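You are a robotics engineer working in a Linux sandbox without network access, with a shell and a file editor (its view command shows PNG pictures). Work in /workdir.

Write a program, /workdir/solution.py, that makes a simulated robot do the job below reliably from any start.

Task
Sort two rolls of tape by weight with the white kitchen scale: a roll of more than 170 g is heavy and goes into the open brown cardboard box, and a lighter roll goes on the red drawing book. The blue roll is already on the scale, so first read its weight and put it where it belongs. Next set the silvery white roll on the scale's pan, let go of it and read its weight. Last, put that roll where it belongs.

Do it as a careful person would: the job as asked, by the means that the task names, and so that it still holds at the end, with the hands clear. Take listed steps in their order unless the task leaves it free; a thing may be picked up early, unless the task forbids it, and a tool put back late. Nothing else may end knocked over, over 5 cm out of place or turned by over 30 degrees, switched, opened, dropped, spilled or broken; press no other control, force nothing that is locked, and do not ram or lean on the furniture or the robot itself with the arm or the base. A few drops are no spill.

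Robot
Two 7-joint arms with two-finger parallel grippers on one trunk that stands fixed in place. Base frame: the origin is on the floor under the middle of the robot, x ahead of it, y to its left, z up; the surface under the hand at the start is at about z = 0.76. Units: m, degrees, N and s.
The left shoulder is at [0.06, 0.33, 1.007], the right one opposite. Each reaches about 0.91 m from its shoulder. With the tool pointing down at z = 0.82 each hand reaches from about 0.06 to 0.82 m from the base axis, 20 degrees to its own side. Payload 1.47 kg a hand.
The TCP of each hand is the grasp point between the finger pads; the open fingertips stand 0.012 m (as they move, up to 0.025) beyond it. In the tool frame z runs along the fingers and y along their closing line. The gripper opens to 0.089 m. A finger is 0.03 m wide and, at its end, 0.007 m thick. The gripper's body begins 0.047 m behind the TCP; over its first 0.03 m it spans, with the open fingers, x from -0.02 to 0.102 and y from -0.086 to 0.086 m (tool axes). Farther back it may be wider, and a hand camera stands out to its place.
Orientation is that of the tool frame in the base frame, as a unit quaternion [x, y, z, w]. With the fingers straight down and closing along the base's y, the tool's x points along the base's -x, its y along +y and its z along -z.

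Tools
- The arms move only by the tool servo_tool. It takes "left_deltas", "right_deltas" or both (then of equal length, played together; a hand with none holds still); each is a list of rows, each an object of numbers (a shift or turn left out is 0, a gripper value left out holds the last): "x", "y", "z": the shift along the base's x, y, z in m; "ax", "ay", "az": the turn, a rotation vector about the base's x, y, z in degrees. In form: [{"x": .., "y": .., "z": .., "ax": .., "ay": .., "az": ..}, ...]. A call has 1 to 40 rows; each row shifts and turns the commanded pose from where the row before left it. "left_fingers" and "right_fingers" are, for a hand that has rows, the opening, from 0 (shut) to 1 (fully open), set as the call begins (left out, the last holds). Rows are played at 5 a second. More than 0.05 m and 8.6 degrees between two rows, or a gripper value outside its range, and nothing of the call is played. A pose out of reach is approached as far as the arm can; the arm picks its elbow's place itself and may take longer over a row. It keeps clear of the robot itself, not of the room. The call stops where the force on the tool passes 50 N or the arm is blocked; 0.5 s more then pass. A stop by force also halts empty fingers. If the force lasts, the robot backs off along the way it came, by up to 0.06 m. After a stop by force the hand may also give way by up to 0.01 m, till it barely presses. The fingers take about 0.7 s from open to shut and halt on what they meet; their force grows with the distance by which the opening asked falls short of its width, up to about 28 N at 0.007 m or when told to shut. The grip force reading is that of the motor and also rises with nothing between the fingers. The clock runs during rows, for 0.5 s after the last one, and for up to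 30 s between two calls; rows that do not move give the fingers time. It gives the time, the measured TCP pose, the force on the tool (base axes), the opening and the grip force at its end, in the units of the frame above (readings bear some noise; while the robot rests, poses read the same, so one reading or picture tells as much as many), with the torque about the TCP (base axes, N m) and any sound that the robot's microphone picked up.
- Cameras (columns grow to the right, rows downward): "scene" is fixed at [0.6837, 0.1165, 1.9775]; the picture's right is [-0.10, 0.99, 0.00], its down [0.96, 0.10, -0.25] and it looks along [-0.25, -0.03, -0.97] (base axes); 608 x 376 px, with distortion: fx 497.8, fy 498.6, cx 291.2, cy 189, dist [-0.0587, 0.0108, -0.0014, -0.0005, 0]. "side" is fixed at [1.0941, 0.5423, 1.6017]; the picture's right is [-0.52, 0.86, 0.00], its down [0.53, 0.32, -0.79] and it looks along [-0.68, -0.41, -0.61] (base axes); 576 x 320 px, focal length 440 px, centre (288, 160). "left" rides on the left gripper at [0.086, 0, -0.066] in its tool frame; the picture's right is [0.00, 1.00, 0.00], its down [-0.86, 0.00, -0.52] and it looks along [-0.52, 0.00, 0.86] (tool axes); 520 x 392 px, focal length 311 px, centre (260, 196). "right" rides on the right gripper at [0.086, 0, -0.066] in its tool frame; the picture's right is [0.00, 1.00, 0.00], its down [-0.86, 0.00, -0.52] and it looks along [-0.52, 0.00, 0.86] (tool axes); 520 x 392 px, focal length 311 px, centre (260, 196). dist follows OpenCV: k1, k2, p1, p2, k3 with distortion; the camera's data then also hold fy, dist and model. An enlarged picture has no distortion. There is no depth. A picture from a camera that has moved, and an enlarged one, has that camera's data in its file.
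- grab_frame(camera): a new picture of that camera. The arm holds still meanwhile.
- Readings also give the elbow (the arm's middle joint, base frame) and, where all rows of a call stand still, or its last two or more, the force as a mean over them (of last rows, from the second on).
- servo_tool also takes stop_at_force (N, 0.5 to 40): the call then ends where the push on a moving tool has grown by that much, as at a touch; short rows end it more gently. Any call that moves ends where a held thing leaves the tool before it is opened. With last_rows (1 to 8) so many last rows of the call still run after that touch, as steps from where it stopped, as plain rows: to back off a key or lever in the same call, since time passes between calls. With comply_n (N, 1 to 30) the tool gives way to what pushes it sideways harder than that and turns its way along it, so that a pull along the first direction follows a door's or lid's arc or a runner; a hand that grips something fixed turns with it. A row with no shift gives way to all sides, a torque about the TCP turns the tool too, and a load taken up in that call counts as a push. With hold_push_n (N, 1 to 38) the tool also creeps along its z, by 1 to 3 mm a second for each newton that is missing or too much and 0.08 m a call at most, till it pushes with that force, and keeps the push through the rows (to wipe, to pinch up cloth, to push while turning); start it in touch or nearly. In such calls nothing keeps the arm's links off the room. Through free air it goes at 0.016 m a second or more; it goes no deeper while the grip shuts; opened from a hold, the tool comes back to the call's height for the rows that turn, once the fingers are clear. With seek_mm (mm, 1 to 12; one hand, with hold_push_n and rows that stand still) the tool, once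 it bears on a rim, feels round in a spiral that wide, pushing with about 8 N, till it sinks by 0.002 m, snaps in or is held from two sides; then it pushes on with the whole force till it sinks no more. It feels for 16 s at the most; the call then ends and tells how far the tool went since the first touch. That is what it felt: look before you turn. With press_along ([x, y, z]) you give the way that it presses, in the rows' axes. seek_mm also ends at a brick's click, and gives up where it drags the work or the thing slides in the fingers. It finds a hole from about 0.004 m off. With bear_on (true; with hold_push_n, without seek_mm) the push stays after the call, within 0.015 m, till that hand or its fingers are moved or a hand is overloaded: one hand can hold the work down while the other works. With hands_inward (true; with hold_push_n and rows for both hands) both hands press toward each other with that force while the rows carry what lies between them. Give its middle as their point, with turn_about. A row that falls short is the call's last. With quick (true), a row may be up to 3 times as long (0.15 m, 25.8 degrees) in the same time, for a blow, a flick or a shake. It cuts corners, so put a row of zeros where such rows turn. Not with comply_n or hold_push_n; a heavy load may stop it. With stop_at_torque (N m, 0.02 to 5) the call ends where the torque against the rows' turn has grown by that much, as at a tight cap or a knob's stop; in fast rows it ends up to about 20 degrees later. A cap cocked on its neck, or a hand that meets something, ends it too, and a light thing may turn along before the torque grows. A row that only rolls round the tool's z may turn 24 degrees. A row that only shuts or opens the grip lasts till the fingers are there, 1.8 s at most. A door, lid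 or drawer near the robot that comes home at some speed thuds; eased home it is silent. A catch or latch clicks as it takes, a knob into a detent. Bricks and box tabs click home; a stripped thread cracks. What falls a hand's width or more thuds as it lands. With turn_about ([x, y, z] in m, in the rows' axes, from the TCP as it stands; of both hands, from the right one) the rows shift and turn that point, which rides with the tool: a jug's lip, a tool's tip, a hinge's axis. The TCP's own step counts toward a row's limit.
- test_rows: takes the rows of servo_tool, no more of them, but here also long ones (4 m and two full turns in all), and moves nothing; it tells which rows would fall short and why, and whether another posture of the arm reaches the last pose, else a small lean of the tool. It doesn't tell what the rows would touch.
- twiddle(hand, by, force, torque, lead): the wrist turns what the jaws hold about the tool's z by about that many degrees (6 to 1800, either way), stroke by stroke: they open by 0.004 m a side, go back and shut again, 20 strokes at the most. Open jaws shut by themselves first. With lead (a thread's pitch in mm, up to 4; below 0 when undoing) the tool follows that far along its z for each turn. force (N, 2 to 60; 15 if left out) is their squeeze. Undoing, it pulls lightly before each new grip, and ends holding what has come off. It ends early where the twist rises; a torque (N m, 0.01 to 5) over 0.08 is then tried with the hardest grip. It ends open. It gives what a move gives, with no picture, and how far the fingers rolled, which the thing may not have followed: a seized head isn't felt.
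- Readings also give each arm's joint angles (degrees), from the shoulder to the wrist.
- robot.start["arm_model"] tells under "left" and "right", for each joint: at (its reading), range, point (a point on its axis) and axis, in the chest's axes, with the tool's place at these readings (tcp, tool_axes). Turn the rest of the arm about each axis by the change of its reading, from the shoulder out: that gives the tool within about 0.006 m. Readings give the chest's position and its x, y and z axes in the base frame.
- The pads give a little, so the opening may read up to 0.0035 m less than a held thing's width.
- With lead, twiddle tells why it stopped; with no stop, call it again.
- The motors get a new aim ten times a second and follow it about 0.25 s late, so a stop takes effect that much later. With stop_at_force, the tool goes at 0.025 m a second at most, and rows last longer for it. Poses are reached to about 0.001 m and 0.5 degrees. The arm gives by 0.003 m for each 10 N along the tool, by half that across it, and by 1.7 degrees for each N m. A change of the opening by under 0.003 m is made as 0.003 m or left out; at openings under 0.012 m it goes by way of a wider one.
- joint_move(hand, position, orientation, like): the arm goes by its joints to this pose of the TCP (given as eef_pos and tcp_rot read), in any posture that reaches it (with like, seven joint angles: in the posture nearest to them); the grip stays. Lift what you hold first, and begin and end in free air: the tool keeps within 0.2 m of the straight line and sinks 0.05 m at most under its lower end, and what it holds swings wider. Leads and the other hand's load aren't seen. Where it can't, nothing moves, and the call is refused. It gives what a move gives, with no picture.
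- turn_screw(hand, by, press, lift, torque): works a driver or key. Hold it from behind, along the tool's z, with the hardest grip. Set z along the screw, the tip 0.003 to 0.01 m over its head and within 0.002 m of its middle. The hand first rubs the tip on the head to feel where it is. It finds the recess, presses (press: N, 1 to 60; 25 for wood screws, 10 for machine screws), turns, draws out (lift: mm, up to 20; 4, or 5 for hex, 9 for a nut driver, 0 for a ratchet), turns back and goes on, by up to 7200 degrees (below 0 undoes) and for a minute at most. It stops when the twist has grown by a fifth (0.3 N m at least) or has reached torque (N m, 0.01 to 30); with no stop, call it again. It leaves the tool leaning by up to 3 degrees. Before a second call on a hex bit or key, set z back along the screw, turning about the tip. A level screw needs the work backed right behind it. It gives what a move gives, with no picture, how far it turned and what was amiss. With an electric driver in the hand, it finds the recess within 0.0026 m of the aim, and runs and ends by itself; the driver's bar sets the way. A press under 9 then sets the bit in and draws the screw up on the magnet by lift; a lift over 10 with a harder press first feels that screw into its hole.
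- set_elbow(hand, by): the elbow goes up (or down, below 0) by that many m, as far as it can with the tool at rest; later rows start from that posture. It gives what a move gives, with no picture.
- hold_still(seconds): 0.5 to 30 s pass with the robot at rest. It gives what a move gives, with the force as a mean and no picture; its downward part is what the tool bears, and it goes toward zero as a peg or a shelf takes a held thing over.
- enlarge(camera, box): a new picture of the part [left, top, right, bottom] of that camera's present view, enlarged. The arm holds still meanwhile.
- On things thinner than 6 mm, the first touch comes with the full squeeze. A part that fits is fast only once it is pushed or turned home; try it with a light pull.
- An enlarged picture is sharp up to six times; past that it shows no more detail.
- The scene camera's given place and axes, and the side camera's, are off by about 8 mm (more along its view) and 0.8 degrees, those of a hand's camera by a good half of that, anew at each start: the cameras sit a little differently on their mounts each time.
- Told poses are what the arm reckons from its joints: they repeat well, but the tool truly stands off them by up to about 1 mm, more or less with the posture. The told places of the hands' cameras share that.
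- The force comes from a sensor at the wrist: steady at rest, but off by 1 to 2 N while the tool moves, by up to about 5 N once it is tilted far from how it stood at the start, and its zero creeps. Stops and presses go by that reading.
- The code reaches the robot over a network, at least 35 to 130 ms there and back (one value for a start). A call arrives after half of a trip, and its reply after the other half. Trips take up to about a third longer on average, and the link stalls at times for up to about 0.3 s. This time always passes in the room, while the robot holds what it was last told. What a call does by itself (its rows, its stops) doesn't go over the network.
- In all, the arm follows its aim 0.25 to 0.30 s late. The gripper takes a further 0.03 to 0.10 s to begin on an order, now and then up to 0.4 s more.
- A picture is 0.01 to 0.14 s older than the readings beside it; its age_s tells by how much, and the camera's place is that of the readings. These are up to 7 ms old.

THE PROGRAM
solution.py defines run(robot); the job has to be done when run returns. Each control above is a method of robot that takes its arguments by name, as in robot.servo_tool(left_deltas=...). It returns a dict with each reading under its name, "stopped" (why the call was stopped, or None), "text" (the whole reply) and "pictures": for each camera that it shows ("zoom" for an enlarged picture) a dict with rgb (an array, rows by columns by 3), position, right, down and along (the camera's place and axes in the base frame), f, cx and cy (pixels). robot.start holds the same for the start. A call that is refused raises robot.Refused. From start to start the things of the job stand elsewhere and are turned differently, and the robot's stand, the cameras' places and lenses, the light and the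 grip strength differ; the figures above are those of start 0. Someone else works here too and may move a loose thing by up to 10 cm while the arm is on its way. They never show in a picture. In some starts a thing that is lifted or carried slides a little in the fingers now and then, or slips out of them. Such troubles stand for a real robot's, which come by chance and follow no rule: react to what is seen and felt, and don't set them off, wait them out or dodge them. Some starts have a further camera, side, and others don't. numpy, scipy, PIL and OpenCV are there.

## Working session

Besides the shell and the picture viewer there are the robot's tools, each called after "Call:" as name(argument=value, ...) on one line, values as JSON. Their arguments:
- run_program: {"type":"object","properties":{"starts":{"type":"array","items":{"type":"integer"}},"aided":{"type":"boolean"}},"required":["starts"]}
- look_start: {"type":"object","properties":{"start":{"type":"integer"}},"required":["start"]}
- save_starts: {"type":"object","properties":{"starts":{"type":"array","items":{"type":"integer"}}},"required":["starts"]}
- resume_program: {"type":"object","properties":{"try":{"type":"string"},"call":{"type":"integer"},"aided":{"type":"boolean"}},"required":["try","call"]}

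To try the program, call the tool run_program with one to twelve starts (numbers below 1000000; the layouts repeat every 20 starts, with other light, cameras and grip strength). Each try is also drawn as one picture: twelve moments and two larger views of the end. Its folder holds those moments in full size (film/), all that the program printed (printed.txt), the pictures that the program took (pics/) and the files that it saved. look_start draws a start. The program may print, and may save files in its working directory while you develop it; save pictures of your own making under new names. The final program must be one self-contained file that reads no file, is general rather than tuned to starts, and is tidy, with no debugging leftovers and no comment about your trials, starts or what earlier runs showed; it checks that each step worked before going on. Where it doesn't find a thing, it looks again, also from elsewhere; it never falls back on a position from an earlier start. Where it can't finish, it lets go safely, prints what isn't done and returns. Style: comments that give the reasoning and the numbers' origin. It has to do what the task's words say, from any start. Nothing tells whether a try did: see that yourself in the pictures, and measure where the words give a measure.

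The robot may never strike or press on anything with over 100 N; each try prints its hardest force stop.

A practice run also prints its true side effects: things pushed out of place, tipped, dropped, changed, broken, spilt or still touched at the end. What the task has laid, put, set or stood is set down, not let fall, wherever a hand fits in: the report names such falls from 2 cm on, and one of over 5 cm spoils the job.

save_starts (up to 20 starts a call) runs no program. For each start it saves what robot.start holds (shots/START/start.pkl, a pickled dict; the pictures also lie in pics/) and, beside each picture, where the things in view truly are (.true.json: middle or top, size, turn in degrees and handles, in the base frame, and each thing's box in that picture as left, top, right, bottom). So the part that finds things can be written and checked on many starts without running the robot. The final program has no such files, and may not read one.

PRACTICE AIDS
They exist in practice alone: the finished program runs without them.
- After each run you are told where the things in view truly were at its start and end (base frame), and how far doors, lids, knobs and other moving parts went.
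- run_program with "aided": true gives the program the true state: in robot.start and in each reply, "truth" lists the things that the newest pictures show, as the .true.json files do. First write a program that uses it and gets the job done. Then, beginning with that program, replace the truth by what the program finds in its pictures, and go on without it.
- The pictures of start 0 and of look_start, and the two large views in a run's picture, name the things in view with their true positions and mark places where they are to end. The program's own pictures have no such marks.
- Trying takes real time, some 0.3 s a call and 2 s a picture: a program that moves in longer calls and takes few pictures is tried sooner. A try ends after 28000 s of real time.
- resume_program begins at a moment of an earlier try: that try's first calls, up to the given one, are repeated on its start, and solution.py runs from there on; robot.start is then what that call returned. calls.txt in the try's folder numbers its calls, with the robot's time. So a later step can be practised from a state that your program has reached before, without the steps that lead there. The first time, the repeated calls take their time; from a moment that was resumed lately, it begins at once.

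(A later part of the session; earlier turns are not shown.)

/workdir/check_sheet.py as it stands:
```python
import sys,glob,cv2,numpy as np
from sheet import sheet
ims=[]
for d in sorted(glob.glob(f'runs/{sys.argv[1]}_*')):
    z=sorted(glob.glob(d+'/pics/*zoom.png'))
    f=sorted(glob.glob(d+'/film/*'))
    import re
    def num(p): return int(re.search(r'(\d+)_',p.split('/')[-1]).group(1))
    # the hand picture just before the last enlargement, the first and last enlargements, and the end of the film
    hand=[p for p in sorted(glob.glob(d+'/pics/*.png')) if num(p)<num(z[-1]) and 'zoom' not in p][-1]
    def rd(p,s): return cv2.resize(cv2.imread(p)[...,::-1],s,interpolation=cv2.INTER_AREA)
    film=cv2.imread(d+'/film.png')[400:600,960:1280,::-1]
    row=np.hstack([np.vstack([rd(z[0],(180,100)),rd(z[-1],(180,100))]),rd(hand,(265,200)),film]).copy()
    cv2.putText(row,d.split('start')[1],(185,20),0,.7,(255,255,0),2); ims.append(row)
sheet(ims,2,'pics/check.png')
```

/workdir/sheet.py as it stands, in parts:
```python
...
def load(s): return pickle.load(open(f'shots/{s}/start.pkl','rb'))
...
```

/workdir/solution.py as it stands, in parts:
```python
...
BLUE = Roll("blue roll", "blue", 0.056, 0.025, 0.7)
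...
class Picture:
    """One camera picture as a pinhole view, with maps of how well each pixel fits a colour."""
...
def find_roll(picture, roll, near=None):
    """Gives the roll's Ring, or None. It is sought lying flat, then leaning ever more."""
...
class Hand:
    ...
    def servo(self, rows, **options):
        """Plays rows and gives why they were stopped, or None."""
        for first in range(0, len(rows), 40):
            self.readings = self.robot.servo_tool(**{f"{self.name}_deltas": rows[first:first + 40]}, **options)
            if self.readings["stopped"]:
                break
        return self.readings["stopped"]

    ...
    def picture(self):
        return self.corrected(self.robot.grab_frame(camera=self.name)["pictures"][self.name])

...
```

Call:
run_program(starts=[410,411,412,413,414,415,416,417,418,419])

```text
start 410: the program ran to its end; ended at 194 s after 108 calls; force stops 0; side effects: none; picture: runs/023_start410/film.png
truly, at the start (base frame, m): masking tape middle [0.378, -0.03, 0.79], turned -90.0 degrees; drawing book middle [0.43, -0.295, 0.765], turned 40.0 degrees; duct tape middle [0.333, 0.196, 0.784], turned -81.0 degrees; kitchen scale pan top [0.378, -0.03, 0.778], turned -90.0 degrees; open cardboard box middle [0.382, 0.427, 0.84], turned 0.0 degrees; kitchen scale tare button middle [0.274, -0.085, 0.779], slid to -0.0 (shut 0.0, open 0.002); kitchen scale middle [0.36, -0.03, 0.769], turned -90.0 degrees
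truly, at the end (base frame, m): masking tape middle [0.429, -0.292, 0.783], turned -124.0 degrees; drawing book middle [0.43, -0.295, 0.765], turned 40.0 degrees; duct tape middle [0.378, 0.458, 0.79], turned -82.0 degrees; kitchen scale pan top [0.378, -0.03, 0.778], turned -90.0 degrees; open cardboard box middle [0.382, 0.427, 0.84], turned 0.0 degrees; fan rotor middle [0.557, 0.748, 1.022], turned to -0.0 degrees (shut 0.0, open 360.0)
truly, parts that move: kitchen scale tare button slides from 0 (shut) to 2 (open) mm: -0 at the start, -0 to -0 on the way, -0 at the end; fan rotor turns from 0 (shut) to 360 (open) degrees: -0 at the start, -0 to -0 on the way, -0 at the end; first castor fork turns from 0 (shut) to 360 (open) degrees: -0 at the start, -0 to -0 on the way, -0 at the end; first castor wheel turns from 0 (shut) to 360 (open) degrees: -0 at the start, -0 to -0 on the way, -0 at the end; second castor fork turns from 0 (shut) to 360 (open) degrees: -0 at the start, -0 to -0 on the way, -0 at the end; second castor wheel turns from 0 (shut) to 360 (open) degrees: 0 at the start, 0 to 0 on the way, 0 at the end
The blue roll weighs 100 g.
The silvery roll weighs 240 g.
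Both rolls are sorted.

start 411: the program ran to its end; ended at 206 s after 117 calls; force stops 0; side effects: none; picture: runs/023_start411/film.png
truly, at the start (base frame, m): masking tape middle [0.378, -0.08, 0.79], turned -90.0 degrees; drawing book middle [0.375, -0.337, 0.765], turned -83.0 degrees; duct tape middle [0.274, 0.12, 0.784], turned -63.0 degrees; kitchen scale pan top [0.378, -0.08, 0.778], turned -90.0 degrees; open cardboard box middle [0.382, 0.377, 0.84], turned 0.0 degrees; kitchen scale middle [0.36, -0.08, 0.769], turned -90.0 degrees; kitchen scale tare button middle [0.274, -0.135, 0.779], slid to -0.0 (shut 0.0, open 0.002)
truly, at the end (base frame, m): masking tape middle [0.375, -0.334, 0.783], turned -139.0 degrees; drawing book middle [0.375, -0.337, 0.765], turned -83.0 degrees; duct tape middle [0.377, 0.406, 0.79], turned -15.0 degrees; kitchen scale pan top [0.378, -0.08, 0.778], turned -90.0 degrees; open cardboard box middle [0.382, 0.377, 0.84], turned 0.0 degrees; fan rotor middle [0.557, 0.698, 1.022], turned to -0.0 degrees (shut 0.0, open 360.0); fan dial middle [0.584, 0.745, 1.195], turned to 0.0 degrees (shut 0.0, open 90.0); castor fan middle [0.585, 0.747, 0.999], turned -120.0 degrees
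truly, parts that move: kitchen scale tare button slides from 0 (shut) to 2 (open) mm: -0 at the start, -0 to -0 on the way, -0 at the end; fan rotor turns from 0 (shut) to 360 (open) degrees: -0 at the start, -0 to -0 on the way, -0 at the end; fan dial turns from 0 (shut) to 90 (open) degrees: 0 at the start, 0 to 0 on the way, 0 at the end; first castor fork turns from 0 (shut) to 360 (open) degrees: -0 at the start, -0 to -0 on the way, -0 at the end; first castor wheel turns from 0 (shut) to 360 (open) degrees: -0 at the start, -0 to -0 on the way, -0 at the end; second castor wheel turns from 0 (shut) to 360 (open) degrees: 0 at the start, 0 to 0 on the way, 0 at the end; second castor fork turns from 0 (shut) to 360 (open) degrees: -0 at the start, -0 to -0 on the way, -0 at the end
The blue roll weighs 100 g.
Trying again, as the blue roll isn't where it was.
The silvery roll weighs 240 g.
Both rolls are sorted.

start 412: the program ran to its end; ended at 229 s after 129 calls; force stops 0; side effects: none; picture: runs/023_start412/film.png
truly, at the start (base frame, m): masking tape middle [0.428, -0.03, 0.79], turned -90.0 degrees; drawing book middle [0.461, -0.334, 0.765], turned -79.0 degrees; duct tape middle [0.496, 0.192, 0.784], turned 82.0 degrees; kitchen scale pan top [0.428, -0.03, 0.778], turned -90.0 degrees; open cardboard box middle [0.432, 0.427, 0.84], turned 0.0 degrees
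truly, at the end (base frame, m): masking tape middle [0.46, -0.334, 0.783], turned -129.0 degrees; drawing book middle [0.461, -0.334, 0.765], turned -79.0 degrees; duct tape middle [0.429, 0.457, 0.79], turned 89.0 degrees; kitchen scale pan top [0.428, -0.03, 0.778], turned -90.0 degrees; open cardboard box middle [0.432, 0.427, 0.84], turned 0.0 degrees; fan rotor middle [0.607, 0.748, 1.022], turned to -0.0 degrees (shut 0.0, open 360.0); fan dial middle [0.634, 0.795, 1.195], turned to 0.0 degrees (shut 0.0, open 90.0)
truly, parts that move: fan rotor turns from 0 (shut) to 360 (open) degrees: -0 at the start, -0 to -0 on the way, -0 at the end; fan dial turns from 0 (shut) to 90 (open) degrees: 0 at the start, 0 to 0 on the way, 0 at the end; kitchen scale tare button slides from 0 (shut) to 2 (open) mm: -0 at the start, -0 to -0 on the way, -0 at the end; first castor fork turns from 0 (shut) to 360 (open) degrees: -0 at the start, -0 to -0 on the way, -0 at the end; first castor wheel turns from 0 (shut) to 360 (open) degrees: -0 at the start, -0 to -0 on the way, -0 at the end; second castor fork turns from 0 (shut) to 360 (open) degrees: -0 at the start, -0 to -0 on the way, -0 at the end
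The blue roll weighs 100 g.
Trying again, as the left hand fell short (stopped in row 4 (left hand): the held thing left the tool; the commanded pose is now the measured one).
The silvery roll weighs 240 g.
Both rolls are sorted.

start 413: the program ran to its end; ended at 185 s after 108 calls; force stops 0; side effects: none; picture: runs/023_start413/film.png
truly, at the start (base frame, m): masking tape middle [0.428, -0.08, 0.79], turned -90.0 degrees; drawing book middle [0.505, -0.348, 0.765], turned 170.0 degrees; duct tape middle [0.383, 0.082, 0.784], turned -84.0 degrees; kitchen scale pan top [0.428, -0.08, 0.778], turned -90.0 degrees; open cardboard box middle [0.409, 0.354, 0.84], turned 178.0 degrees
truly, at the end (base frame, m): masking tape middle [0.501, -0.35, 0.783], turned -135.0 degrees; drawing book middle [0.505, -0.348, 0.765], turned 170.0 degrees; duct tape middle [0.41, 0.383, 0.79], turned -80.0 degrees; kitchen scale pan top [0.428, -0.08, 0.778], turned -90.0 degrees; open cardboard box middle [0.409, 0.354, 0.84], turned 178.0 degrees; fan rotor middle [0.607, 0.698, 1.022], turned to -0.0 degrees (shut 0.0, open 360.0); fan dial middle [0.634, 0.745, 1.195], turned to 0.0 degrees (shut 0.0, open 90.0)
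truly, parts that move: fan rotor turns from 0 (shut) to 360 (open) degrees: -0 at the start, -0 to -0 on the way, -0 at the end; fan dial turns from 0 (shut) to 90 (open) degrees: 0 at the start, 0 to 0 on the way, 0 at the end; kitchen scale tare button slides from 0 (shut) to 2 (open) mm: -0 at the start, -0 to -0 on the way, -0 at the end; notebook cover turns from 0 (shut) to 180 (open) degrees: -0 at the start, -0 to -0 on the way, -0 at the end; first castor fork turns from 0 (shut) to 360 (open) degrees: -0 at the start, -0 to -0 on the way, -0 at the end; second castor wheel turns from 0 (shut) to 360 (open) degrees: 0 at the start, 0 to 0 on the way, 0 at the end; first castor wheel turns from 0 (shut) to 360 (open) degrees: -0 at the start, -0 to -0 on the way, -0 at the end; second castor fork turns from 0 (shut) to 360 (open) degrees: -0 at the start, -0 to -0 on the way, -0 at the end
The blue roll weighs 100 g.
The silvery roll weighs 240 g.
Both rolls are sorted.

start 414: the program ran to its end; ended at 204 s after 117 calls; force stops 0; side effects: none; picture: runs/023_start414/film.png
truly, at the start (base frame, m): masking tape middle [0.478, -0.08, 0.79], turned -90.0 degrees; drawing book middle [0.474, -0.381, 0.765], turned 72.0 degrees; duct tape middle [0.576, 0.096, 0.784], turned 1.0 degrees; kitchen scale pan top [0.478, -0.08, 0.778], turned -90.0 degrees; open cardboard box middle [0.482, 0.377, 0.84], turned 0.0 degrees
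truly, at the end (base frame, m): masking tape middle [0.472, -0.378, 0.783], turned -135.0 degrees; drawing book middle [0.474, -0.381, 0.765], turned 72.0 degrees; duct tape middle [0.48, 0.407, 0.79], turned 21.0 degrees; kitchen scale pan top [0.478, -0.08, 0.778], turned -90.0 degrees; open cardboard box middle [0.482, 0.377, 0.84], turned 0.0 degrees; fan rotor middle [0.657, 0.698, 1.022], turned to -0.0 degrees (shut 0.0, open 360.0)
truly, parts that move: fan rotor turns from 0 (shut) to 360 (open) degrees: -0 at the start, -0 to -0 on the way, -0 at the end; kitchen scale tare button slides from 0 (shut) to 2 (open) mm: -0 at the start, -0 to -0 on the way, -0 at the end; first castor fork turns from 0 (shut) to 360 (open) degrees: -0 at the start, -0 to -0 on the way, -0 at the end; first castor wheel turns from 0 (shut) to 360 (open) degrees: -0 at the start, -0 to -0 on the way, -0 at the end; second castor fork turns from 0 (shut) to 360 (open) degrees: -0 at the start, -0 to -0 on the way, -0 at the end
The blue roll weighs 100 g.
Trying again, as the silvery roll isn't where it was.
The silvery roll weighs 240 g.
Both rolls are sorted.

start 415: the program ran to its end; ended at 195 s after 108 calls; force stops 0; side effects: none; picture: runs/023_start415/film.png
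truly, at the start (base frame, m): masking tape middle [0.428, -0.08, 0.79], turned -90.0 degrees; drawing book middle [0.375, -0.35, 0.765], turned -162.0 degrees; duct tape middle [0.506, 0.119, 0.784], turned -32.0 degrees; kitchen scale pan top [0.428, -0.08, 0.778], turned -90.0 degrees; open cardboard box middle [0.432, 0.377, 0.84], turned 0.0 degrees; kitchen scale tare button middle [0.324, -0.135, 0.779], slid to -0.0 (shut 0.0, open 0.002); kitchen scale middle [0.41, -0.08, 0.769], turned -90.0 degrees
truly, at the end (base frame, m): masking tape middle [0.38, -0.35, 0.783], turned -126.0 degrees; drawing book middle [0.375, -0.35, 0.765], turned -162.0 degrees; duct tape middle [0.427, 0.409, 0.79], turned -22.0 degrees; kitchen scale pan top [0.428, -0.08, 0.778], turned -90.0 degrees; open cardboard box middle [0.432, 0.377, 0.84], turned 0.0 degrees; fan rotor middle [0.607, 0.698, 1.022], turned to -0.0 degrees (shut 0.0, open 360.0); fan dial middle [0.634, 0.745, 1.195], turned to 0.0 degrees (shut 0.0, open 90.0)
truly, parts that move: kitchen scale tare button slides from 0 (shut) to 2 (open) mm: -0 at the start, -0 to -0 on the way, -0 at the end; fan rotor turns from 0 (shut) to 360 (open) degrees: -0 at the start, -0 to -0 on the way, -0 at the end; fan dial turns from 0 (shut) to 90 (open) degrees: 0 at the start, 0 to 0 on the way, 0 at the end; first castor fork turns from 0 (shut) to 360 (open) degrees: -0 at the start, -0 to -0 on the way, -0 at the end; first castor wheel turns from 0 (shut) to 360 (open) degrees: -0 at the start, -0 to -0 on the way, -0 at the end; second castor fork turns from 0 (shut) to 360 (open) degrees: -0 at the start, -0 to -0 on the way, -0 at the end
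The blue roll weighs 100 g.
The silvery roll weighs 240 g.
Both rolls are sorted.

start 416: the program ran to its end; ended at 194 s after 108 calls; force stops 0; side effects: none; picture: runs/023_start416/film.png
truly, at the start (base frame, m): masking tape middle [0.378, -0.08, 0.79], turned -90.0 degrees; drawing book middle [0.415, -0.354, 0.765], turned -96.0 degrees; duct tape middle [0.441, 0.139, 0.784], turned 155.0 degrees; kitchen scale pan top [0.378, -0.08, 0.778], turned -90.0 degrees; open cardboard box middle [0.382, 0.377, 0.84], turned 0.0 degrees; kitchen scale middle [0.36, -0.08, 0.769], turned -90.0 degrees; kitchen scale tare button middle [0.274, -0.135, 0.779], slid to -0.0 (shut 0.0, open 0.002)
truly, at the end (base frame, m): masking tape middle [0.416, -0.351, 0.783], turned -131.0 degrees; drawing book middle [0.415, -0.354, 0.765], turned -96.0 degrees; duct tape middle [0.378, 0.408, 0.79], turned -151.0 degrees; kitchen scale pan top [0.378, -0.08, 0.778], turned -90.0 degrees; open cardboard box middle [0.382, 0.377, 0.84], turned 0.0 degrees; fan rotor middle [0.557, 0.698, 1.022], turned to -0.0 degrees (shut 0.0, open 360.0); castor fan middle [0.585, 0.747, 0.999], turned -120.0 degrees
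truly, parts that move: kitchen scale tare button slides from 0 (shut) to 2 (open) mm: -0 at the start, -0 to -0 on the way, -0 at the end; fan rotor turns from 0 (shut) to 360 (open) degrees: -0 at the start, -0 to -0 on the way, -0 at the end; first castor fork turns from 0 (shut) to 360 (open) degrees: -0 at the start, -0 to -0 on the way, -0 at the end; first castor wheel turns from 0 (shut) to 360 (open) degrees: -0 at the start, -0 to -0 on the way, -0 at the end; second castor fork turns from 0 (shut) to 360 (open) degrees: -0 at the start, -0 to -0 on the way, -0 at the end; second castor wheel turns from 0 (shut) to 360 (open) degrees: 0 at the start, 0 to 0 on the way, 0 at the end
The blue roll weighs 100 g.
The silvery roll weighs 240 g.
Both rolls are sorted.

start 417: the program ran to its end; ended at 199 s after 108 calls; force stops 0; side effects: none; picture: runs/023_start417/film.png
truly, at the start (base frame, m): masking tape middle [0.428, -0.08, 0.79], turned -90.0 degrees; drawing book middle [0.504, -0.365, 0.765], turned 89.0 degrees; duct tape middle [0.4, 0.108, 0.784], turned -91.0 degrees; kitchen scale pan top [0.428, -0.08, 0.778], turned -90.0 degrees; open cardboard box middle [0.432, 0.377, 0.84], turned 0.0 degrees; kitchen scale tare button middle [0.324, -0.135, 0.779], slid to -0.0 (shut 0.0, open 0.002); kitchen scale middle [0.41, -0.08, 0.769], turned -90.0 degrees
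truly, at the end (base frame, m): masking tape middle [0.504, -0.362, 0.783], turned -147.0 degrees; drawing book middle [0.504, -0.365, 0.765], turned 89.0 degrees; duct tape middle [0.43, 0.409, 0.79], turned -72.0 degrees; kitchen scale pan top [0.428, -0.08, 0.778], turned -90.0 degrees; open cardboard box middle [0.432, 0.377, 0.84], turned 0.0 degrees; fan rotor middle [0.607, 0.698, 1.022], turned to -0.0 degrees (shut 0.0, open 360.0)
truly, parts that move: kitchen scale tare button slides from 0 (shut) to 2 (open) mm: -0 at the start, -0 to -0 on the way, -0 at the end; fan rotor turns from 0 (shut) to 360 (open) degrees: -0 at the start, -0 to -0 on the way, -0 at the end; notebook cover turns from 0 (shut) to 180 (open) degrees: -0 at the start, -0 to -0 on the way, -0 at the end; first castor fork turns from 0 (shut) to 360 (open) degrees: -0 at the start, -0 to -0 on the way, -0 at the end; first castor wheel turns from 0 (shut) to 360 (open) degrees: -0 at the start, -0 to -0 on the way, -0 at the end; second castor fork turns from 0 (shut) to 360 (open) degrees: -0 at the start, -0 to -0 on the way, -0 at the end; second castor wheel turns from 0 (shut) to 360 (open) degrees: 0 at the start, 0 to 0 on the way, 0 at the end
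The blue roll weighs 100 g.
The silvery roll weighs 240 g.
Both rolls are sorted.

start 418: the program ran to its end; ended at 189 s after 108 calls; force stops 0; side effects: none; picture: runs/023_start418/film.png
truly, at the start (base frame, m): masking tape middle [0.428, -0.03, 0.79], turned -90.0 degrees; drawing book middle [0.379, -0.27, 0.765], turned -99.0 degrees; duct tape middle [0.357, 0.151, 0.784], turned -121.0 degrees; kitchen scale pan top [0.428, -0.03, 0.778], turned -90.0 degrees; open cardboard box middle [0.432, 0.427, 0.84], turned 0.0 degrees; kitchen scale tare button middle [0.324, -0.085, 0.779], slid to -0.0 (shut 0.0, open 0.002); kitchen scale middle [0.41, -0.03, 0.769], turned -90.0 degrees
truly, at the end (base frame, m): masking tape middle [0.379, -0.266, 0.783], turned -139.0 degrees; drawing book middle [0.379, -0.27, 0.765], turned -99.0 degrees; duct tape middle [0.428, 0.458, 0.79], turned -111.0 degrees; kitchen scale pan top [0.428, -0.03, 0.778], turned -90.0 degrees; open cardboard box middle [0.432, 0.427, 0.84], turned 0.0 degrees; fan rotor middle [0.607, 0.748, 1.022], turned to -0.0 degrees (shut 0.0, open 360.0); fan dial middle [0.634, 0.795, 1.195], turned to 0.0 degrees (shut 0.0, open 90.0)
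truly, parts that move: kitchen scale tare button slides from 0 (shut) to 2 (open) mm: -0 at the start, -0 to -0 on the way, -0 at the end; fan rotor turns from 0 (shut) to 360 (open) degrees: -0 at the start, -0 to -0 on the way, -0 at the end; fan dial turns from 0 (shut) to 90 (open) degrees: 0 at the start, 0 to 0 on the way, 0 at the end; first castor wheel turns from 0 (shut) to 360 (open) degrees: -0 at the start, -0 to -0 on the way, -0 at the end; second castor fork turns from 0 (shut) to 360 (open) degrees: -0 at the start, -0 to -0 on the way, -0 at the end; second castor wheel turns from 0 (shut) to 360 (open) degrees: 0 at the start, 0 to 0 on the way, 0 at the end
The blue roll weighs 100 g.
The silvery roll weighs 240 g.
Both rolls are sorted.

start 419: the program ran to its end; ended at 208 s after 117 calls; force stops 0; side effects: none; picture: runs/023_start419/film.png
truly, at the start (base frame, m): masking tape middle [0.478, -0.08, 0.79], turned -90.0 degrees; drawing book middle [0.556, -0.357, 0.765], turned -84.0 degrees; duct tape middle [0.495, 0.108, 0.784], turned 96.0 degrees; kitchen scale pan top [0.478, -0.08, 0.778], turned -90.0 degrees; open cardboard box middle [0.482, 0.377, 0.84], turned 0.0 degrees; kitchen scale tare button middle [0.374, -0.135, 0.779], slid to -0.0 (shut 0.0, open 0.002); kitchen scale middle [0.46, -0.08, 0.769], turned -90.0 degrees
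truly, at the end (base frame, m): masking tape middle [0.553, -0.356, 0.783], turned 178.0 degrees; drawing book middle [0.556, -0.357, 0.765], turned -84.0 degrees; duct tape middle [0.477, 0.404, 0.79], turned 115.0 degrees; kitchen scale pan top [0.478, -0.08, 0.778], turned -90.0 degrees; open cardboard box middle [0.482, 0.377, 0.84], turned 0.0 degrees; fan rotor middle [0.657, 0.698, 1.022], turned to -0.0 degrees (shut 0.0, open 360.0); fan dial middle [0.684, 0.745, 1.195], turned to 0.0 degrees (shut 0.0, open 90.0)
truly, parts that move: kitchen scale tare button slides from 0 (shut) to 2 (open) mm: -0 at the start, -0 to -0 on the way, -0 at the end; fan rotor turns from 0 (shut) to 360 (open) degrees: -0 at the start, -0 to -0 on the way, -0 at the end; fan dial turns from 0 (shut) to 90 (open) degrees: 0 at the start, 0 to 0 on the way, 0 at the end; notebook cover turns from 0 (shut) to 180 (open) degrees: -0 at the start, -0 to -0 on the way, -0 at the end; first castor fork turns from 0 (shut) to 360 (open) degrees: -0 at the start, -0 to -0 on the way, -0 at the end; first castor wheel turns from 0 (shut) to 360 (open) degrees: -0 at the start, -0 to -0 on the way, -0 at the end; second castor fork turns from 0 (shut) to 360 (open) degrees: -0 at the start, -0 to -0 on the way, -0 at the end
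The blue roll weighs 100 g.
Trying again, as the blue roll isn't where it was.
The silvery roll weighs 240 g.
Both rolls are sorted.
```

Call:
run_program(starts=[400,401,402,403,404,405,406,407,408,409])

```text
start 400: the program ran to its end; ended at 197 s after 108 calls; force stops 0; side effects: none; picture: runs/024_start400/film.png
truly, at the start (base frame, m): masking tape middle [0.478, -0.03, 0.79], turned -90.0 degrees; drawing book middle [0.436, -0.299, 0.765], turned -73.0 degrees; duct tape middle [0.509, 0.146, 0.784], turned -80.0 degrees; kitchen scale pan top [0.478, -0.03, 0.778], turned -90.0 degrees; open cardboard box middle [0.482, 0.427, 0.84], turned 0.0 degrees; kitchen scale tare button middle [0.374, -0.085, 0.779], slid to -0.0 (shut 0.0, open 0.002); kitchen scale middle [0.46, -0.03, 0.769], turned -90.0 degrees
truly, at the end (base frame, m): masking tape middle [0.433, -0.299, 0.783], turned -130.0 degrees; drawing book middle [0.436, -0.299, 0.765], turned -73.0 degrees; duct tape middle [0.477, 0.459, 0.79], turned -50.0 degrees; kitchen scale pan top [0.478, -0.03, 0.778], turned -90.0 degrees; open cardboard box middle [0.482, 0.427, 0.84], turned 0.0 degrees
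truly, parts that move: kitchen scale tare button slides from 0 (shut) to 2 (open) mm: -0 at the start, -0 to -0 on the way, -0 at the end; fan rotor turns from 0 (shut) to 360 (open) degrees: -0 at the start, -0 to -0 on the way, -0 at the end; first castor wheel turns from 0 (shut) to 360 (open) degrees: -0 at the start, -0 to -0 on the way, -0 at the end; fan dial turns from 0 (shut) to 90 (open) degrees: 0 at the start, 0 to 0 on the way, 0 at the end; second castor fork turns from 0 (shut) to 360 (open) degrees: -0 at the start, -0 to -0 on the way, -0 at the end; second castor wheel turns from 0 (shut) to 360 (open) degrees: 0 at the start, 0 to 0 on the way, 0 at the end
The blue roll weighs 100 g.
The silvery roll weighs 240 g.
Both rolls are sorted.

start 401: the program ran to its end; ended at 192 s after 108 calls; force stops 0; side effects: none; picture: runs/024_start401/film.png
truly, at the start (base frame, m): masking tape middle [0.378, -0.08, 0.79], turned -90.0 degrees; drawing book middle [0.324, -0.293, 0.765], turned -92.0 degrees; duct tape middle [0.39, 0.101, 0.784], turned 41.0 degrees; kitchen scale pan top [0.378, -0.08, 0.778], turned -90.0 degrees; open cardboard box middle [0.382, 0.377, 0.84], turned 0.0 degrees; kitchen scale middle [0.36, -0.08, 0.769], turned -90.0 degrees; kitchen scale tare button middle [0.274, -0.135, 0.779], slid to -0.0 (shut 0.0, open 0.002)
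truly, at the end (base frame, m): masking tape middle [0.324, -0.29, 0.783], turned -139.0 degrees; drawing book middle [0.324, -0.293, 0.765], turned -92.0 degrees; duct tape middle [0.376, 0.406, 0.79], turned 59.0 degrees; kitchen scale pan top [0.378, -0.08, 0.778], turned -90.0 degrees; open cardboard box middle [0.382, 0.377, 0.84], turned 0.0 degrees; fan rotor middle [0.557, 0.698, 1.022], turned to -0.0 degrees (shut 0.0, open 360.0); castor fan middle [0.585, 0.747, 0.999], turned -120.0 degrees
truly, parts that move: kitchen scale tare button slides from 0 (shut) to 2 (open) mm: -0 at the start, -0 to -0 on the way, -0 at the end; fan rotor turns from 0 (shut) to 360 (open) degrees: -0 at the start, -0 to -0 on the way, -0 at the end; first castor fork turns from 0 (shut) to 360 (open) degrees: -0 at the start, -0 to -0 on the way, -0 at the end; second castor wheel turns from 0 (shut) to 360 (open) degrees: 0 at the start, 0 to 0 on the way, 0 at the end; first castor wheel turns from 0 (shut) to 360 (open) degrees: -0 at the start, -0 to -0 on the way, -0 at the end; second castor fork turns from 0 (shut) to 360 (open) degrees: -0 at the start, -0 to -0 on the way, -0 at the end
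The blue roll weighs 100 g.
The silvery roll weighs 240 g.
Both rolls are sorted.

start 402: the program ran to its end; ended at 214 s after 118 calls; force stops 0; side effects: none; picture: runs/024_start402/film.png
truly, at the start (base frame, m): masking tape middle [0.428, -0.03, 0.79], turned -90.0 degrees; drawing book middle [0.504, -0.304, 0.765], turned 2.0 degrees; duct tape middle [0.396, 0.17, 0.784], turned 20.0 degrees; kitchen scale pan top [0.428, -0.03, 0.778], turned -90.0 degrees; open cardboard box middle [0.432, 0.427, 0.84], turned 0.0 degrees
truly, at the end (base frame, m): masking tape middle [0.501, -0.305, 0.783], turned -126.0 degrees; drawing book middle [0.504, -0.304, 0.765], turned 2.0 degrees; duct tape middle [0.429, 0.457, 0.79], turned 29.0 degrees; kitchen scale pan top [0.428, -0.03, 0.778], turned -90.0 degrees; open cardboard box middle [0.432, 0.427, 0.84], turned 0.0 degrees; fan rotor middle [0.607, 0.748, 1.022], turned to -0.0 degrees (shut 0.0, open 360.0); fan dial middle [0.634, 0.795, 1.195], turned to 0.0 degrees (shut 0.0, open 90.0)
truly, parts that move: fan dial turns from 0 (shut) to 90 (open) degrees: 0 at the start, 0 to 0 on the way, 0 at the end; kitchen scale tare button slides from 0 (shut) to 2 (open) mm: -0 at the start, -0 to -0 on the way, -0 at the end; fan rotor turns from 0 (shut) to 360 (open) degrees: -0 at the start, -0 to -0 on the way, -0 at the end; notebook cover turns from 0 (shut) to 180 (open) degrees: -0 at the start, -0 to -0 on the way, -0 at the end; first castor fork turns from 0 (shut) to 360 (open) degrees: -0 at the start, -0 to -0 on the way, -0 at the end; first castor wheel turns from 0 (shut) to 360 (open) degrees: -0 at the start, -0 to -0 on the way, -0 at the end;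 second castor fork turns from 0 (shut) to 360 (open) degrees: -0 at the start, -0 to -0 on the way, -0 at the end; second castor wheel turns from 0 (shut) to 360 (open) degrees: 0 at the start, 0 to 0 on the way, 0 at the end
The blue roll weighs 100 g.
The silvery roll weighs 240 g.
Both rolls are sorted.

start 403: the program ran to its end; ended at 194 s after 108 calls; force stops 0; side effects: none; picture: runs/024_start403/film.png
truly, at the start (base frame, m): masking tape middle [0.378, -0.13, 0.79], turned -90.0 degrees; drawing book middle [0.346, -0.403, 0.765], turned 123.0 degrees; duct tape middle [0.387, 0.057, 0.784], turned -137.0 degrees; kitchen scale pan top [0.378, -0.13, 0.778], turned -90.0 degrees; open cardboard box middle [0.382, 0.327, 0.84], turned 0.0 degrees; kitchen scale middle [0.36, -0.13, 0.769], turned -90.0 degrees; kitchen scale tare button middle [0.274, -0.185, 0.779], slid to -0.0 (shut 0.0, open 0.002)
truly, at the end (base frame, m): masking tape middle [0.344, -0.401, 0.783], turned -146.0 degrees; drawing book middle [0.346, -0.403, 0.765], turned 123.0 degrees; duct tape middle [0.377, 0.354, 0.79], turned -116.0 degrees; kitchen scale pan top [0.378, -0.13, 0.778], turned -90.0 degrees; open cardboard box middle [0.382, 0.327, 0.84], turned 0.0 degrees; fan rotor middle [0.557, 0.648, 1.022], turned to -0.0 degrees (shut 0.0, open 360.0); castor fan middle [0.585, 0.697, 0.999], turned -120.0 degrees
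truly, parts that move: kitchen scale tare button slides from 0 (shut) to 2 (open) mm: -0 at the start, -0 to -0 on the way, -0 at the end; fan rotor turns from 0 (shut) to 360 (open) degrees: -0 at the start, -0 to -0 on the way, -0 at the end; first castor wheel turns from 0 (shut) to 360 (open) degrees: -0 at the start, -0 to -0 on the way, -0 at the end; second castor fork turns from 0 (shut) to 360 (open) degrees: -0 at the start, -0 to -0 on the way, -0 at the end; second castor wheel turns from 0 (shut) to 360 (open) degrees: 0 at the start, 0 to 0 on the way, 0 at the end
The blue roll weighs 100 g.
The silvery roll weighs 240 g.
Both rolls are sorted.

start 404: the program ran to its end; ended at 218 s after 125 calls; force stops 0; side effects: none; picture: runs/024_start404/film.png
truly, at the start (base frame, m): masking tape middle [0.428, -0.03, 0.79], turned -90.0 degrees; drawing book middle [0.471, -0.279, 0.765], turned 95.0 degrees; duct tape middle [0.4, 0.156, 0.784], turned -36.0 degrees; kitchen scale pan top [0.428, -0.03, 0.778], turned -90.0 degrees; open cardboard box middle [0.432, 0.427, 0.84], turned 0.0 degrees; kitchen scale tare button middle [0.324, -0.085, 0.779], slid to -0.0 (shut 0.0, open 0.002); kitchen scale middle [0.41, -0.03, 0.769], turned -90.0 degrees
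truly, at the end (base frame, m): masking tape middle [0.475, -0.278, 0.783], turned -144.0 degrees; drawing book middle [0.471, -0.279, 0.765], turned 95.0 degrees; duct tape middle [0.437, 0.458, 0.79], turned -11.0 degrees; kitchen scale pan top [0.428, -0.03, 0.778], turned -90.0 degrees; open cardboard box middle [0.432, 0.427, 0.84], turned 0.0 degrees; fan rotor middle [0.607, 0.748, 1.022], turned to -0.0 degrees (shut 0.0, open 360.0); fan dial middle [0.634, 0.795, 1.195], turned to 0.0 degrees (shut 0.0, open 90.0)
truly, parts that move: kitchen scale tare button slides from 0 (shut) to 2 (open) mm: -0 at the start, -0 to -0 on the way, -0 at the end; fan dial turns from 0 (shut) to 90 (open) degrees: 0 at the start, 0 to 0 on the way, 0 at the end; fan rotor turns from 0 (shut) to 360 (open) degrees: -0 at the start, -0 to -0 on the way, -0 at the end; first castor fork turns from 0 (shut) to 360 (open) degrees: -0 at the start, -0 to -0 on the way, -0 at the end; first castor wheel turns from 0 (shut) to 360 (open) degrees: -0 at the start, -0 to -0 on the way, -0 at the end; second castor fork turns from 0 (shut) to 360 (open) degrees: -0 at the start, -0 to -0 on the way, -0 at the end; second castor wheel turns from 0 (shut) to 360 (open) degrees: 0 at the start, 0 to 0 on the way, 0 at the end
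The blue roll weighs 100 g.
Trying again, as the blue roll isn't in the fingers.
The silvery roll weighs 240 g.
Both rolls are sorted.

start 405: the program ran to its end; ended at 201 s after 108 calls; force stops 0; side effects: none; picture: runs/024_start405/film.png
truly, at the start (base frame, m): masking tape middle [0.428, -0.13, 0.79], turned -90.0 degrees; drawing book middle [0.376, -0.402, 0.765], turned 162.0 degrees; duct tape middle [0.33, 0.061, 0.784], turned 31.0 degrees; kitchen scale pan top [0.428, -0.13, 0.778], turned -90.0 degrees; open cardboard box middle [0.432, 0.327, 0.84], turned 0.0 degrees
truly, at the end (base frame, m): masking tape middle [0.374, -0.401, 0.783], turned -140.0 degrees; drawing book middle [0.376, -0.402, 0.765], turned 162.0 degrees; duct tape middle [0.43, 0.359, 0.79], turned 55.0 degrees; kitchen scale pan top [0.428, -0.13, 0.778], turned -90.0 degrees; open cardboard box middle [0.432, 0.327, 0.84], turned 0.0 degrees; fan rotor middle [0.607, 0.648, 1.022], turned to -0.0 degrees (shut 0.0, open 360.0); castor fan middle [0.635, 0.697, 0.999], turned -120.0 degrees
truly, parts that move: fan rotor turns from 0 (shut) to 360 (open) degrees: -0 at the start, -0 to -0 on the way, -0 at the end; kitchen scale tare button slides from 0 (shut) to 2 (open) mm: -0 at the start, -0 to -0 on the way, -0 at the end; first castor wheel turns from 0 (shut) to 360 (open) degrees: -0 at the start, -0 to -0 on the way, -0 at the end; second castor fork turns from 0 (shut) to 360 (open) degrees: -0 at the start, -0 to -0 on the way, -0 at the end; second castor wheel turns from 0 (shut) to 360 (open) degrees: 0 at the start, 0 to 0 on the way, 0 at the end
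The blue roll weighs 100 g.
The silvery roll weighs 240 g.
Both rolls are sorted.

start 406: the program ran to its end; ended at 173 s after 106 calls; force stops 0; side effects: none; picture: runs/024_start406/film.png
truly, at the start (base frame, m): masking tape middle [0.378, -0.13, 0.79], turned -90.0 degrees; drawing book middle [0.408, -0.366, 0.765], turned -69.0 degrees; duct tape middle [0.295, 0.087, 0.784], turned 5.0 degrees; kitchen scale pan top [0.378, -0.13, 0.778], turned -90.0 degrees; open cardboard box middle [0.382, 0.327, 0.84], turned 0.0 degrees; kitchen scale middle [0.36, -0.13, 0.769], turned -90.0 degrees; kitchen scale tare button middle [0.274, -0.185, 0.779], slid to -0.0 (shut 0.0, open 0.002)
truly, at the end (base frame, m): masking tape middle [0.407, -0.364, 0.783], turned -136.0 degrees; drawing book middle [0.408, -0.366, 0.765], turned -69.0 degrees; duct tape middle [0.379, 0.357, 0.79], turned 74.0 degrees; kitchen scale pan top [0.378, -0.13, 0.778], turned -90.0 degrees; open cardboard box middle [0.382, 0.327, 0.84], turned 0.0 degrees; fan rotor middle [0.557, 0.648, 1.022], turned to -0.0 degrees (shut 0.0, open 360.0); castor fan middle [0.585, 0.697, 0.999], turned -120.0 degrees
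truly, parts that move: kitchen scale tare button slides from 0 (shut) to 2 (open) mm: -0 at the start, -0 to -0 on the way, -0 at the end; fan rotor turns from 0 (shut) to 360 (open) degrees: -0 at the start, -0 to -0 on the way, -0 at the end; first castor fork turns from 0 (shut) to 360 (open) degrees: -0 at the start, -0 to -0 on the way, -0 at the end; first castor wheel turns from 0 (shut) to 360 (open) degrees: -0 at the start, -0 to -0 on the way, -0 at the end; second castor fork turns from 0 (shut) to 360 (open) degrees: -0 at the start, -0 to -0 on the way, -0 at the end
The blue roll weighs 100 g.
The silvery roll weighs 240 g.
Both rolls are sorted.

start 407: the program ran to its end; ended at 192 s after 108 calls; force stops 0; side effects: none; picture: runs/024_start407/film.png
truly, at the start (base frame, m): masking tape middle [0.428, -0.03, 0.79], turned -90.0 degrees; drawing book middle [0.481, -0.312, 0.765], turned -170.0 degrees; duct tape middle [0.512, 0.154, 0.784], turned 129.0 degrees; kitchen scale pan top [0.428, -0.03, 0.778], turned -90.0 degrees; open cardboard box middle [0.423, 0.436, 0.84], turned -176.0 degrees; kitchen scale tare button middle [0.324, -0.085, 0.779], slid to -0.0 (shut 0.0, open 0.002); kitchen scale middle [0.41, -0.03, 0.769], turned -90.0 degrees
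truly, at the end (base frame, m): masking tape middle [0.479, -0.312, 0.783], turned -126.0 degrees; drawing book middle [0.481, -0.312, 0.765], turned -170.0 degrees; duct tape middle [0.421, 0.463, 0.79], turned 159.0 degrees; kitchen scale pan top [0.428, -0.03, 0.778], turned -90.0 degrees; open cardboard box middle [0.423, 0.436, 0.84], turned -176.0 degrees; fan rotor middle [0.607, 0.748, 1.022], turned to -0.0 degrees (shut 0.0, open 360.0)
truly, parts that move: kitchen scale tare button slides from 0 (shut) to 2 (open) mm: -0 at the start, -0 to -0 on the way, -0 at the end; fan rotor turns from 0 (shut) to 360 (open) degrees: -0 at the start, -0 to -0 on the way, -0 at the end; first castor fork turns from 0 (shut) to 360 (open) degrees: -0 at the start, -0 to -0 on the way, -0 at the end; first castor wheel turns from 0 (shut) to 360 (open) degrees: -0 at the start, -0 to -0 on the way, -0 at the end; second castor fork turns from 0 (shut) to 360 (open) degrees: -0 at the start, -0 to -0 on the way, -0 at the end; second castor wheel turns from 0 (shut) to 360 (open) degrees: 0 at the start, 0 to 0 on the way, 0 at the end
The blue roll weighs 100 g.
The silvery roll weighs 240 g.
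Both rolls are sorted.

start 408: the program ran to its end; ended at 190 s after 108 calls; force stops 0; side effects: none; picture: runs/024_start408/film.png
truly, at the start (base frame, m): masking tape middle [0.478, -0.03, 0.79], turned -90.0 degrees; drawing book middle [0.518, -0.295, 0.765], turned 110.0 degrees; duct tape middle [0.379, 0.192, 0.784], turned -70.0 degrees; kitchen scale pan top [0.478, -0.03, 0.778], turned -90.0 degrees; open cardboard box middle [0.482, 0.427, 0.84], turned 0.0 degrees; kitchen scale tare button middle [0.374, -0.085, 0.779], slid to -0.0 (shut 0.0, open 0.002); kitchen scale middle [0.46, -0.03, 0.769], turned -90.0 degrees
truly, at the end (base frame, m): masking tape middle [0.518, -0.294, 0.783], turned -132.0 degrees; drawing book middle [0.518, -0.295, 0.765], turned 110.0 degrees; duct tape middle [0.475, 0.454, 0.79], turned -58.0 degrees; kitchen scale pan top [0.478, -0.03, 0.778], turned -90.0 degrees; open cardboard box middle [0.482, 0.427, 0.84], turned 0.0 degrees
truly, parts that move: kitchen scale tare button slides from 0 (shut) to 2 (open) mm: -0 at the start, -0 to -0 on the way, -0 at the end; first castor wheel turns from 0 (shut) to 360 (open) degrees: -0 at the start, -0 to -0 on the way, -0 at the end; second castor fork turns from 0 (shut) to 360 (open) degrees: -0 at the start, -0 to -0 on the way, -0 at the end; second castor wheel turns from 0 (shut) to 360 (open) degrees: 0 at the start, 0 to 0 on the way, 0 at the end
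The blue roll weighs 100 g.
The silvery roll weighs 240 g.
Both rolls are sorted.

start 409: the program ran to its end; ended at 222 s after 128 calls; force stops 0; side effects: none; picture: runs/024_start409/film.png
truly, at the start (base frame, m): masking tape middle [0.478, -0.08, 0.79], turned -90.0 degrees; drawing book middle [0.473, -0.332, 0.765], turned -2.0 degrees; duct tape middle [0.44, 0.113, 0.784], turned 117.0 degrees; kitchen scale pan top [0.478, -0.08, 0.778], turned -90.0 degrees; open cardboard box middle [0.512, 0.391, 0.84], turned -179.0 degrees; kitchen scale tare button middle [0.374, -0.135, 0.779], slid to -0.0 (shut 0.0, open 0.002); kitchen scale middle [0.46, -0.08, 0.769], turned -90.0 degrees
truly, at the end (base frame, m): masking tape middle [0.472, -0.333, 0.783], turned -120.0 degrees; drawing book middle [0.473, -0.332, 0.765], turned -2.0 degrees; duct tape middle [0.512, 0.422, 0.79], turned 101.0 degrees; kitchen scale pan top [0.478, -0.08, 0.778], turned -90.0 degrees; open cardboard box middle [0.512, 0.391, 0.84], turned -179.0 degrees; fan rotor middle [0.657, 0.698, 1.022], turned to -0.0 degrees (shut 0.0, open 360.0)
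truly, parts that move: kitchen scale tare button slides from 0 (shut) to 2 (open) mm: -0 at the start, -0 to -0 on the way, -0 at the end; fan rotor turns from 0 (shut) to 360 (open) degrees: -0 at the start, -0 to -0 on the way, -0 at the end; first castor fork turns from 0 (shut) to 360 (open) degrees: -0 at the start, -0 to -0 on the way, -0 at the end; first castor wheel turns from 0 (shut) to 360 (open) degrees: -0 at the start, -0 to -0 on the way, -0 at the end; second castor fork turns from 0 (shut) to 360 (open) degrees: -0 at the start, -0 to -0 on the way, -0 at the end; second castor wheel turns from 0 (shut) to 360 (open) degrees: 0 at the start, 0 to 0 on the way, 0 at the end
The blue roll weighs 100 g.
The silvery roll weighs 240 g.
Trying again, as the left hand fell short (stopped in row 10 (left hand): the held thing left the tool; the commanded pose is now the measured one).
Both rolls are sorted.
```

```bash
cd /workdir && cmp solution.py final_v2.py && cmp solution.py runs/024_start409/solution.py && echo "final file unchanged"; python check_sheet.py 023 && cp pics/check.png pics/check_a.png; python check_sheet.py 024 && python -c "
import cv2,numpy as np
a=cv2.imread('pics/check_a.png'); b=cv2.imread('pics/check.png')
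cv2.imwrite('pics/check_both.png',cv2.resize(np.vstack([b,a]),None,fx=.75,fy=.75,interpolation=cv2.INTER_AREA))"; grep -c "Trying again" runs/02[34]*/printed.txt | grep -v ":0"
```

```text
final file unchanged
runs/023_start411/printed.txt:1
runs/023_start412/printed.txt:1
runs/023_start414/printed.txt:1
runs/023_start419/printed.txt:1
runs/024_start404/printed.txt:1
runs/024_start409/printed.txt:1
```

View /workdir/pics/check_both.png

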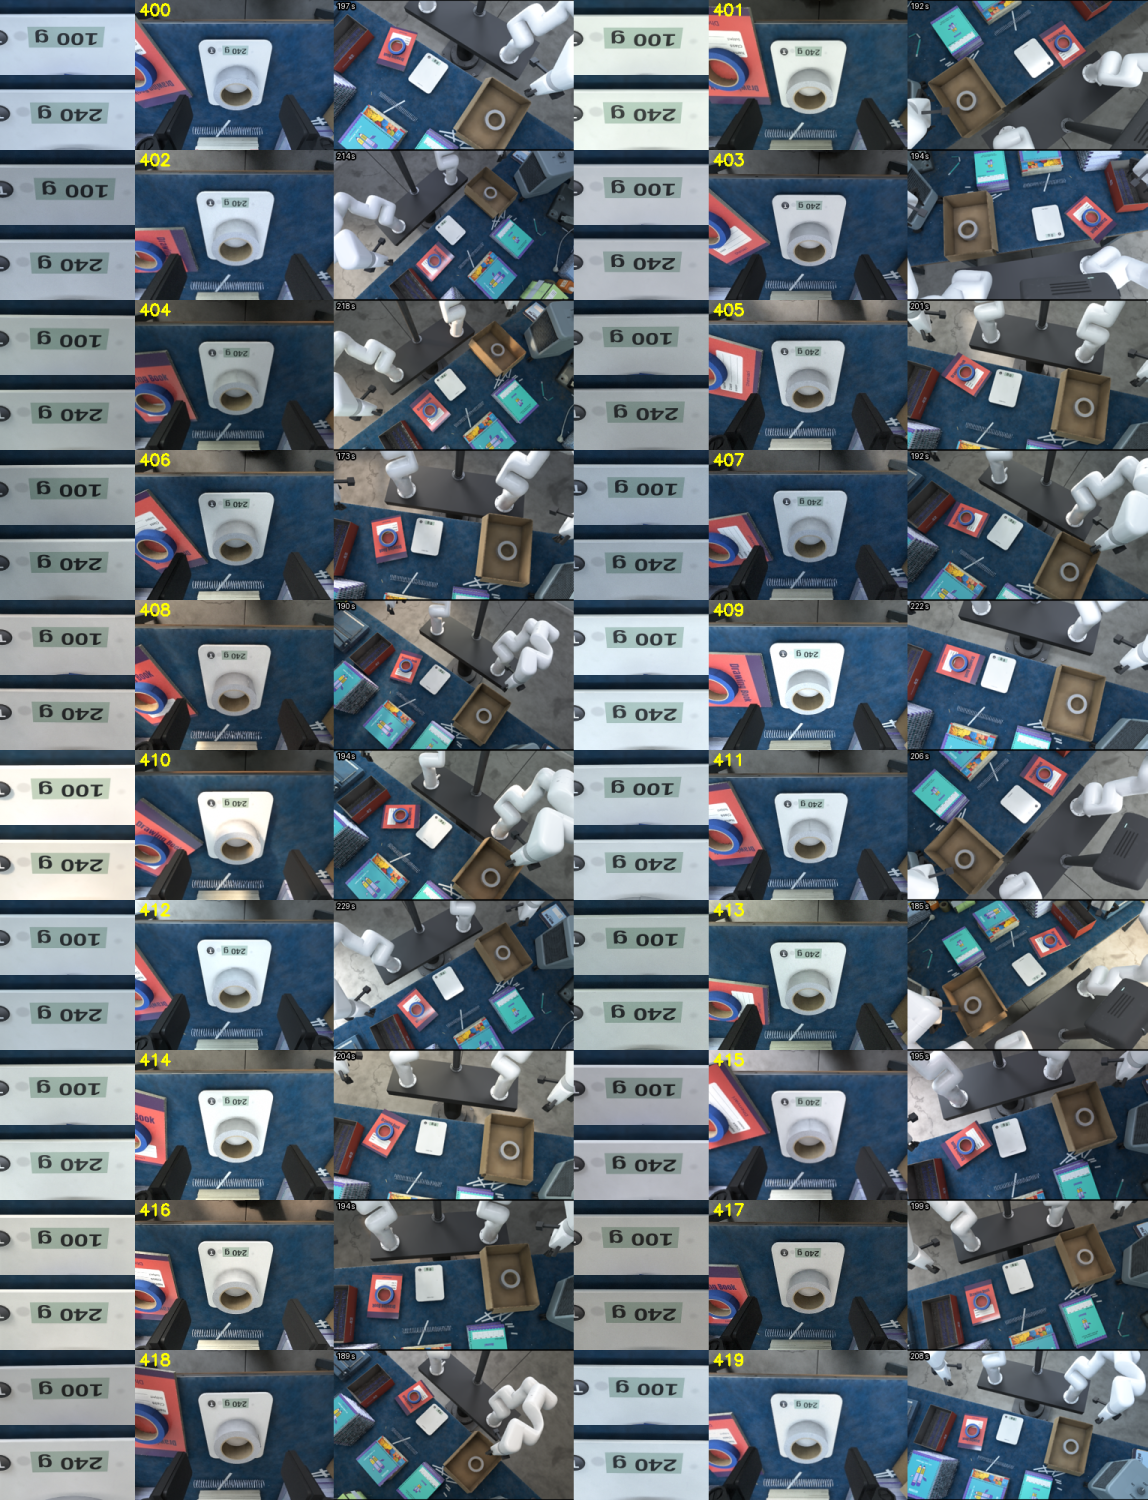

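```bash
cd /workdir && sed -n 34,54p runs/024_start404/calls.txt | tr '\n' ';' | sed 's/ s / /g; s/servo_tool/S/g; s/grab_frame/G/g'; echo; python - <<'E'
import glob,json,cv2,numpy as np
from solution import Picture, find_roll, BLUE
for f in sorted(glob.glob('runs/024_start404/pics/*right.json'))[6:16]:
    d=json.load(open(f)); d['rgb']=cv2.imread(f[:-4]+'png')[...,::-1]
    r=find_roll(Picture(d),BLUE); print(f[-14:-5], r and np.round(r.at,3))
E
```

```text
34 55.3 G;35 60.0 S;36 60.0 G;37 61.1 S;38 64.1 S;39 65.3 S;40 67.1 S;41 69.5 S;42 70.7 S;43 72.1 S;44 73.3 S;45 74.2 S;46 76.0 S;47 76.1 G;48 78.0 S;49 78.1 G;50 80.4 S;51 80.5 G;52 85.2 S;53 85.2 G;54 86.3 S;
038_right None
040_right [ 0.43  -0.029  0.806]
042_right [ 0.429 -0.029  0.806]
045_right [ 0.429 -0.029  0.805]
059_right [ 0.474 -0.278  0.795]
061_right [ 0.472 -0.277  0.8  ]
063_right [ 0.472 -0.275  0.799]
066_right [ 0.472 -0.275  0.798]
081_right [ 0.476 -0.278  0.8  ]
083_right [ 0.478 -0.279  0.795]
```

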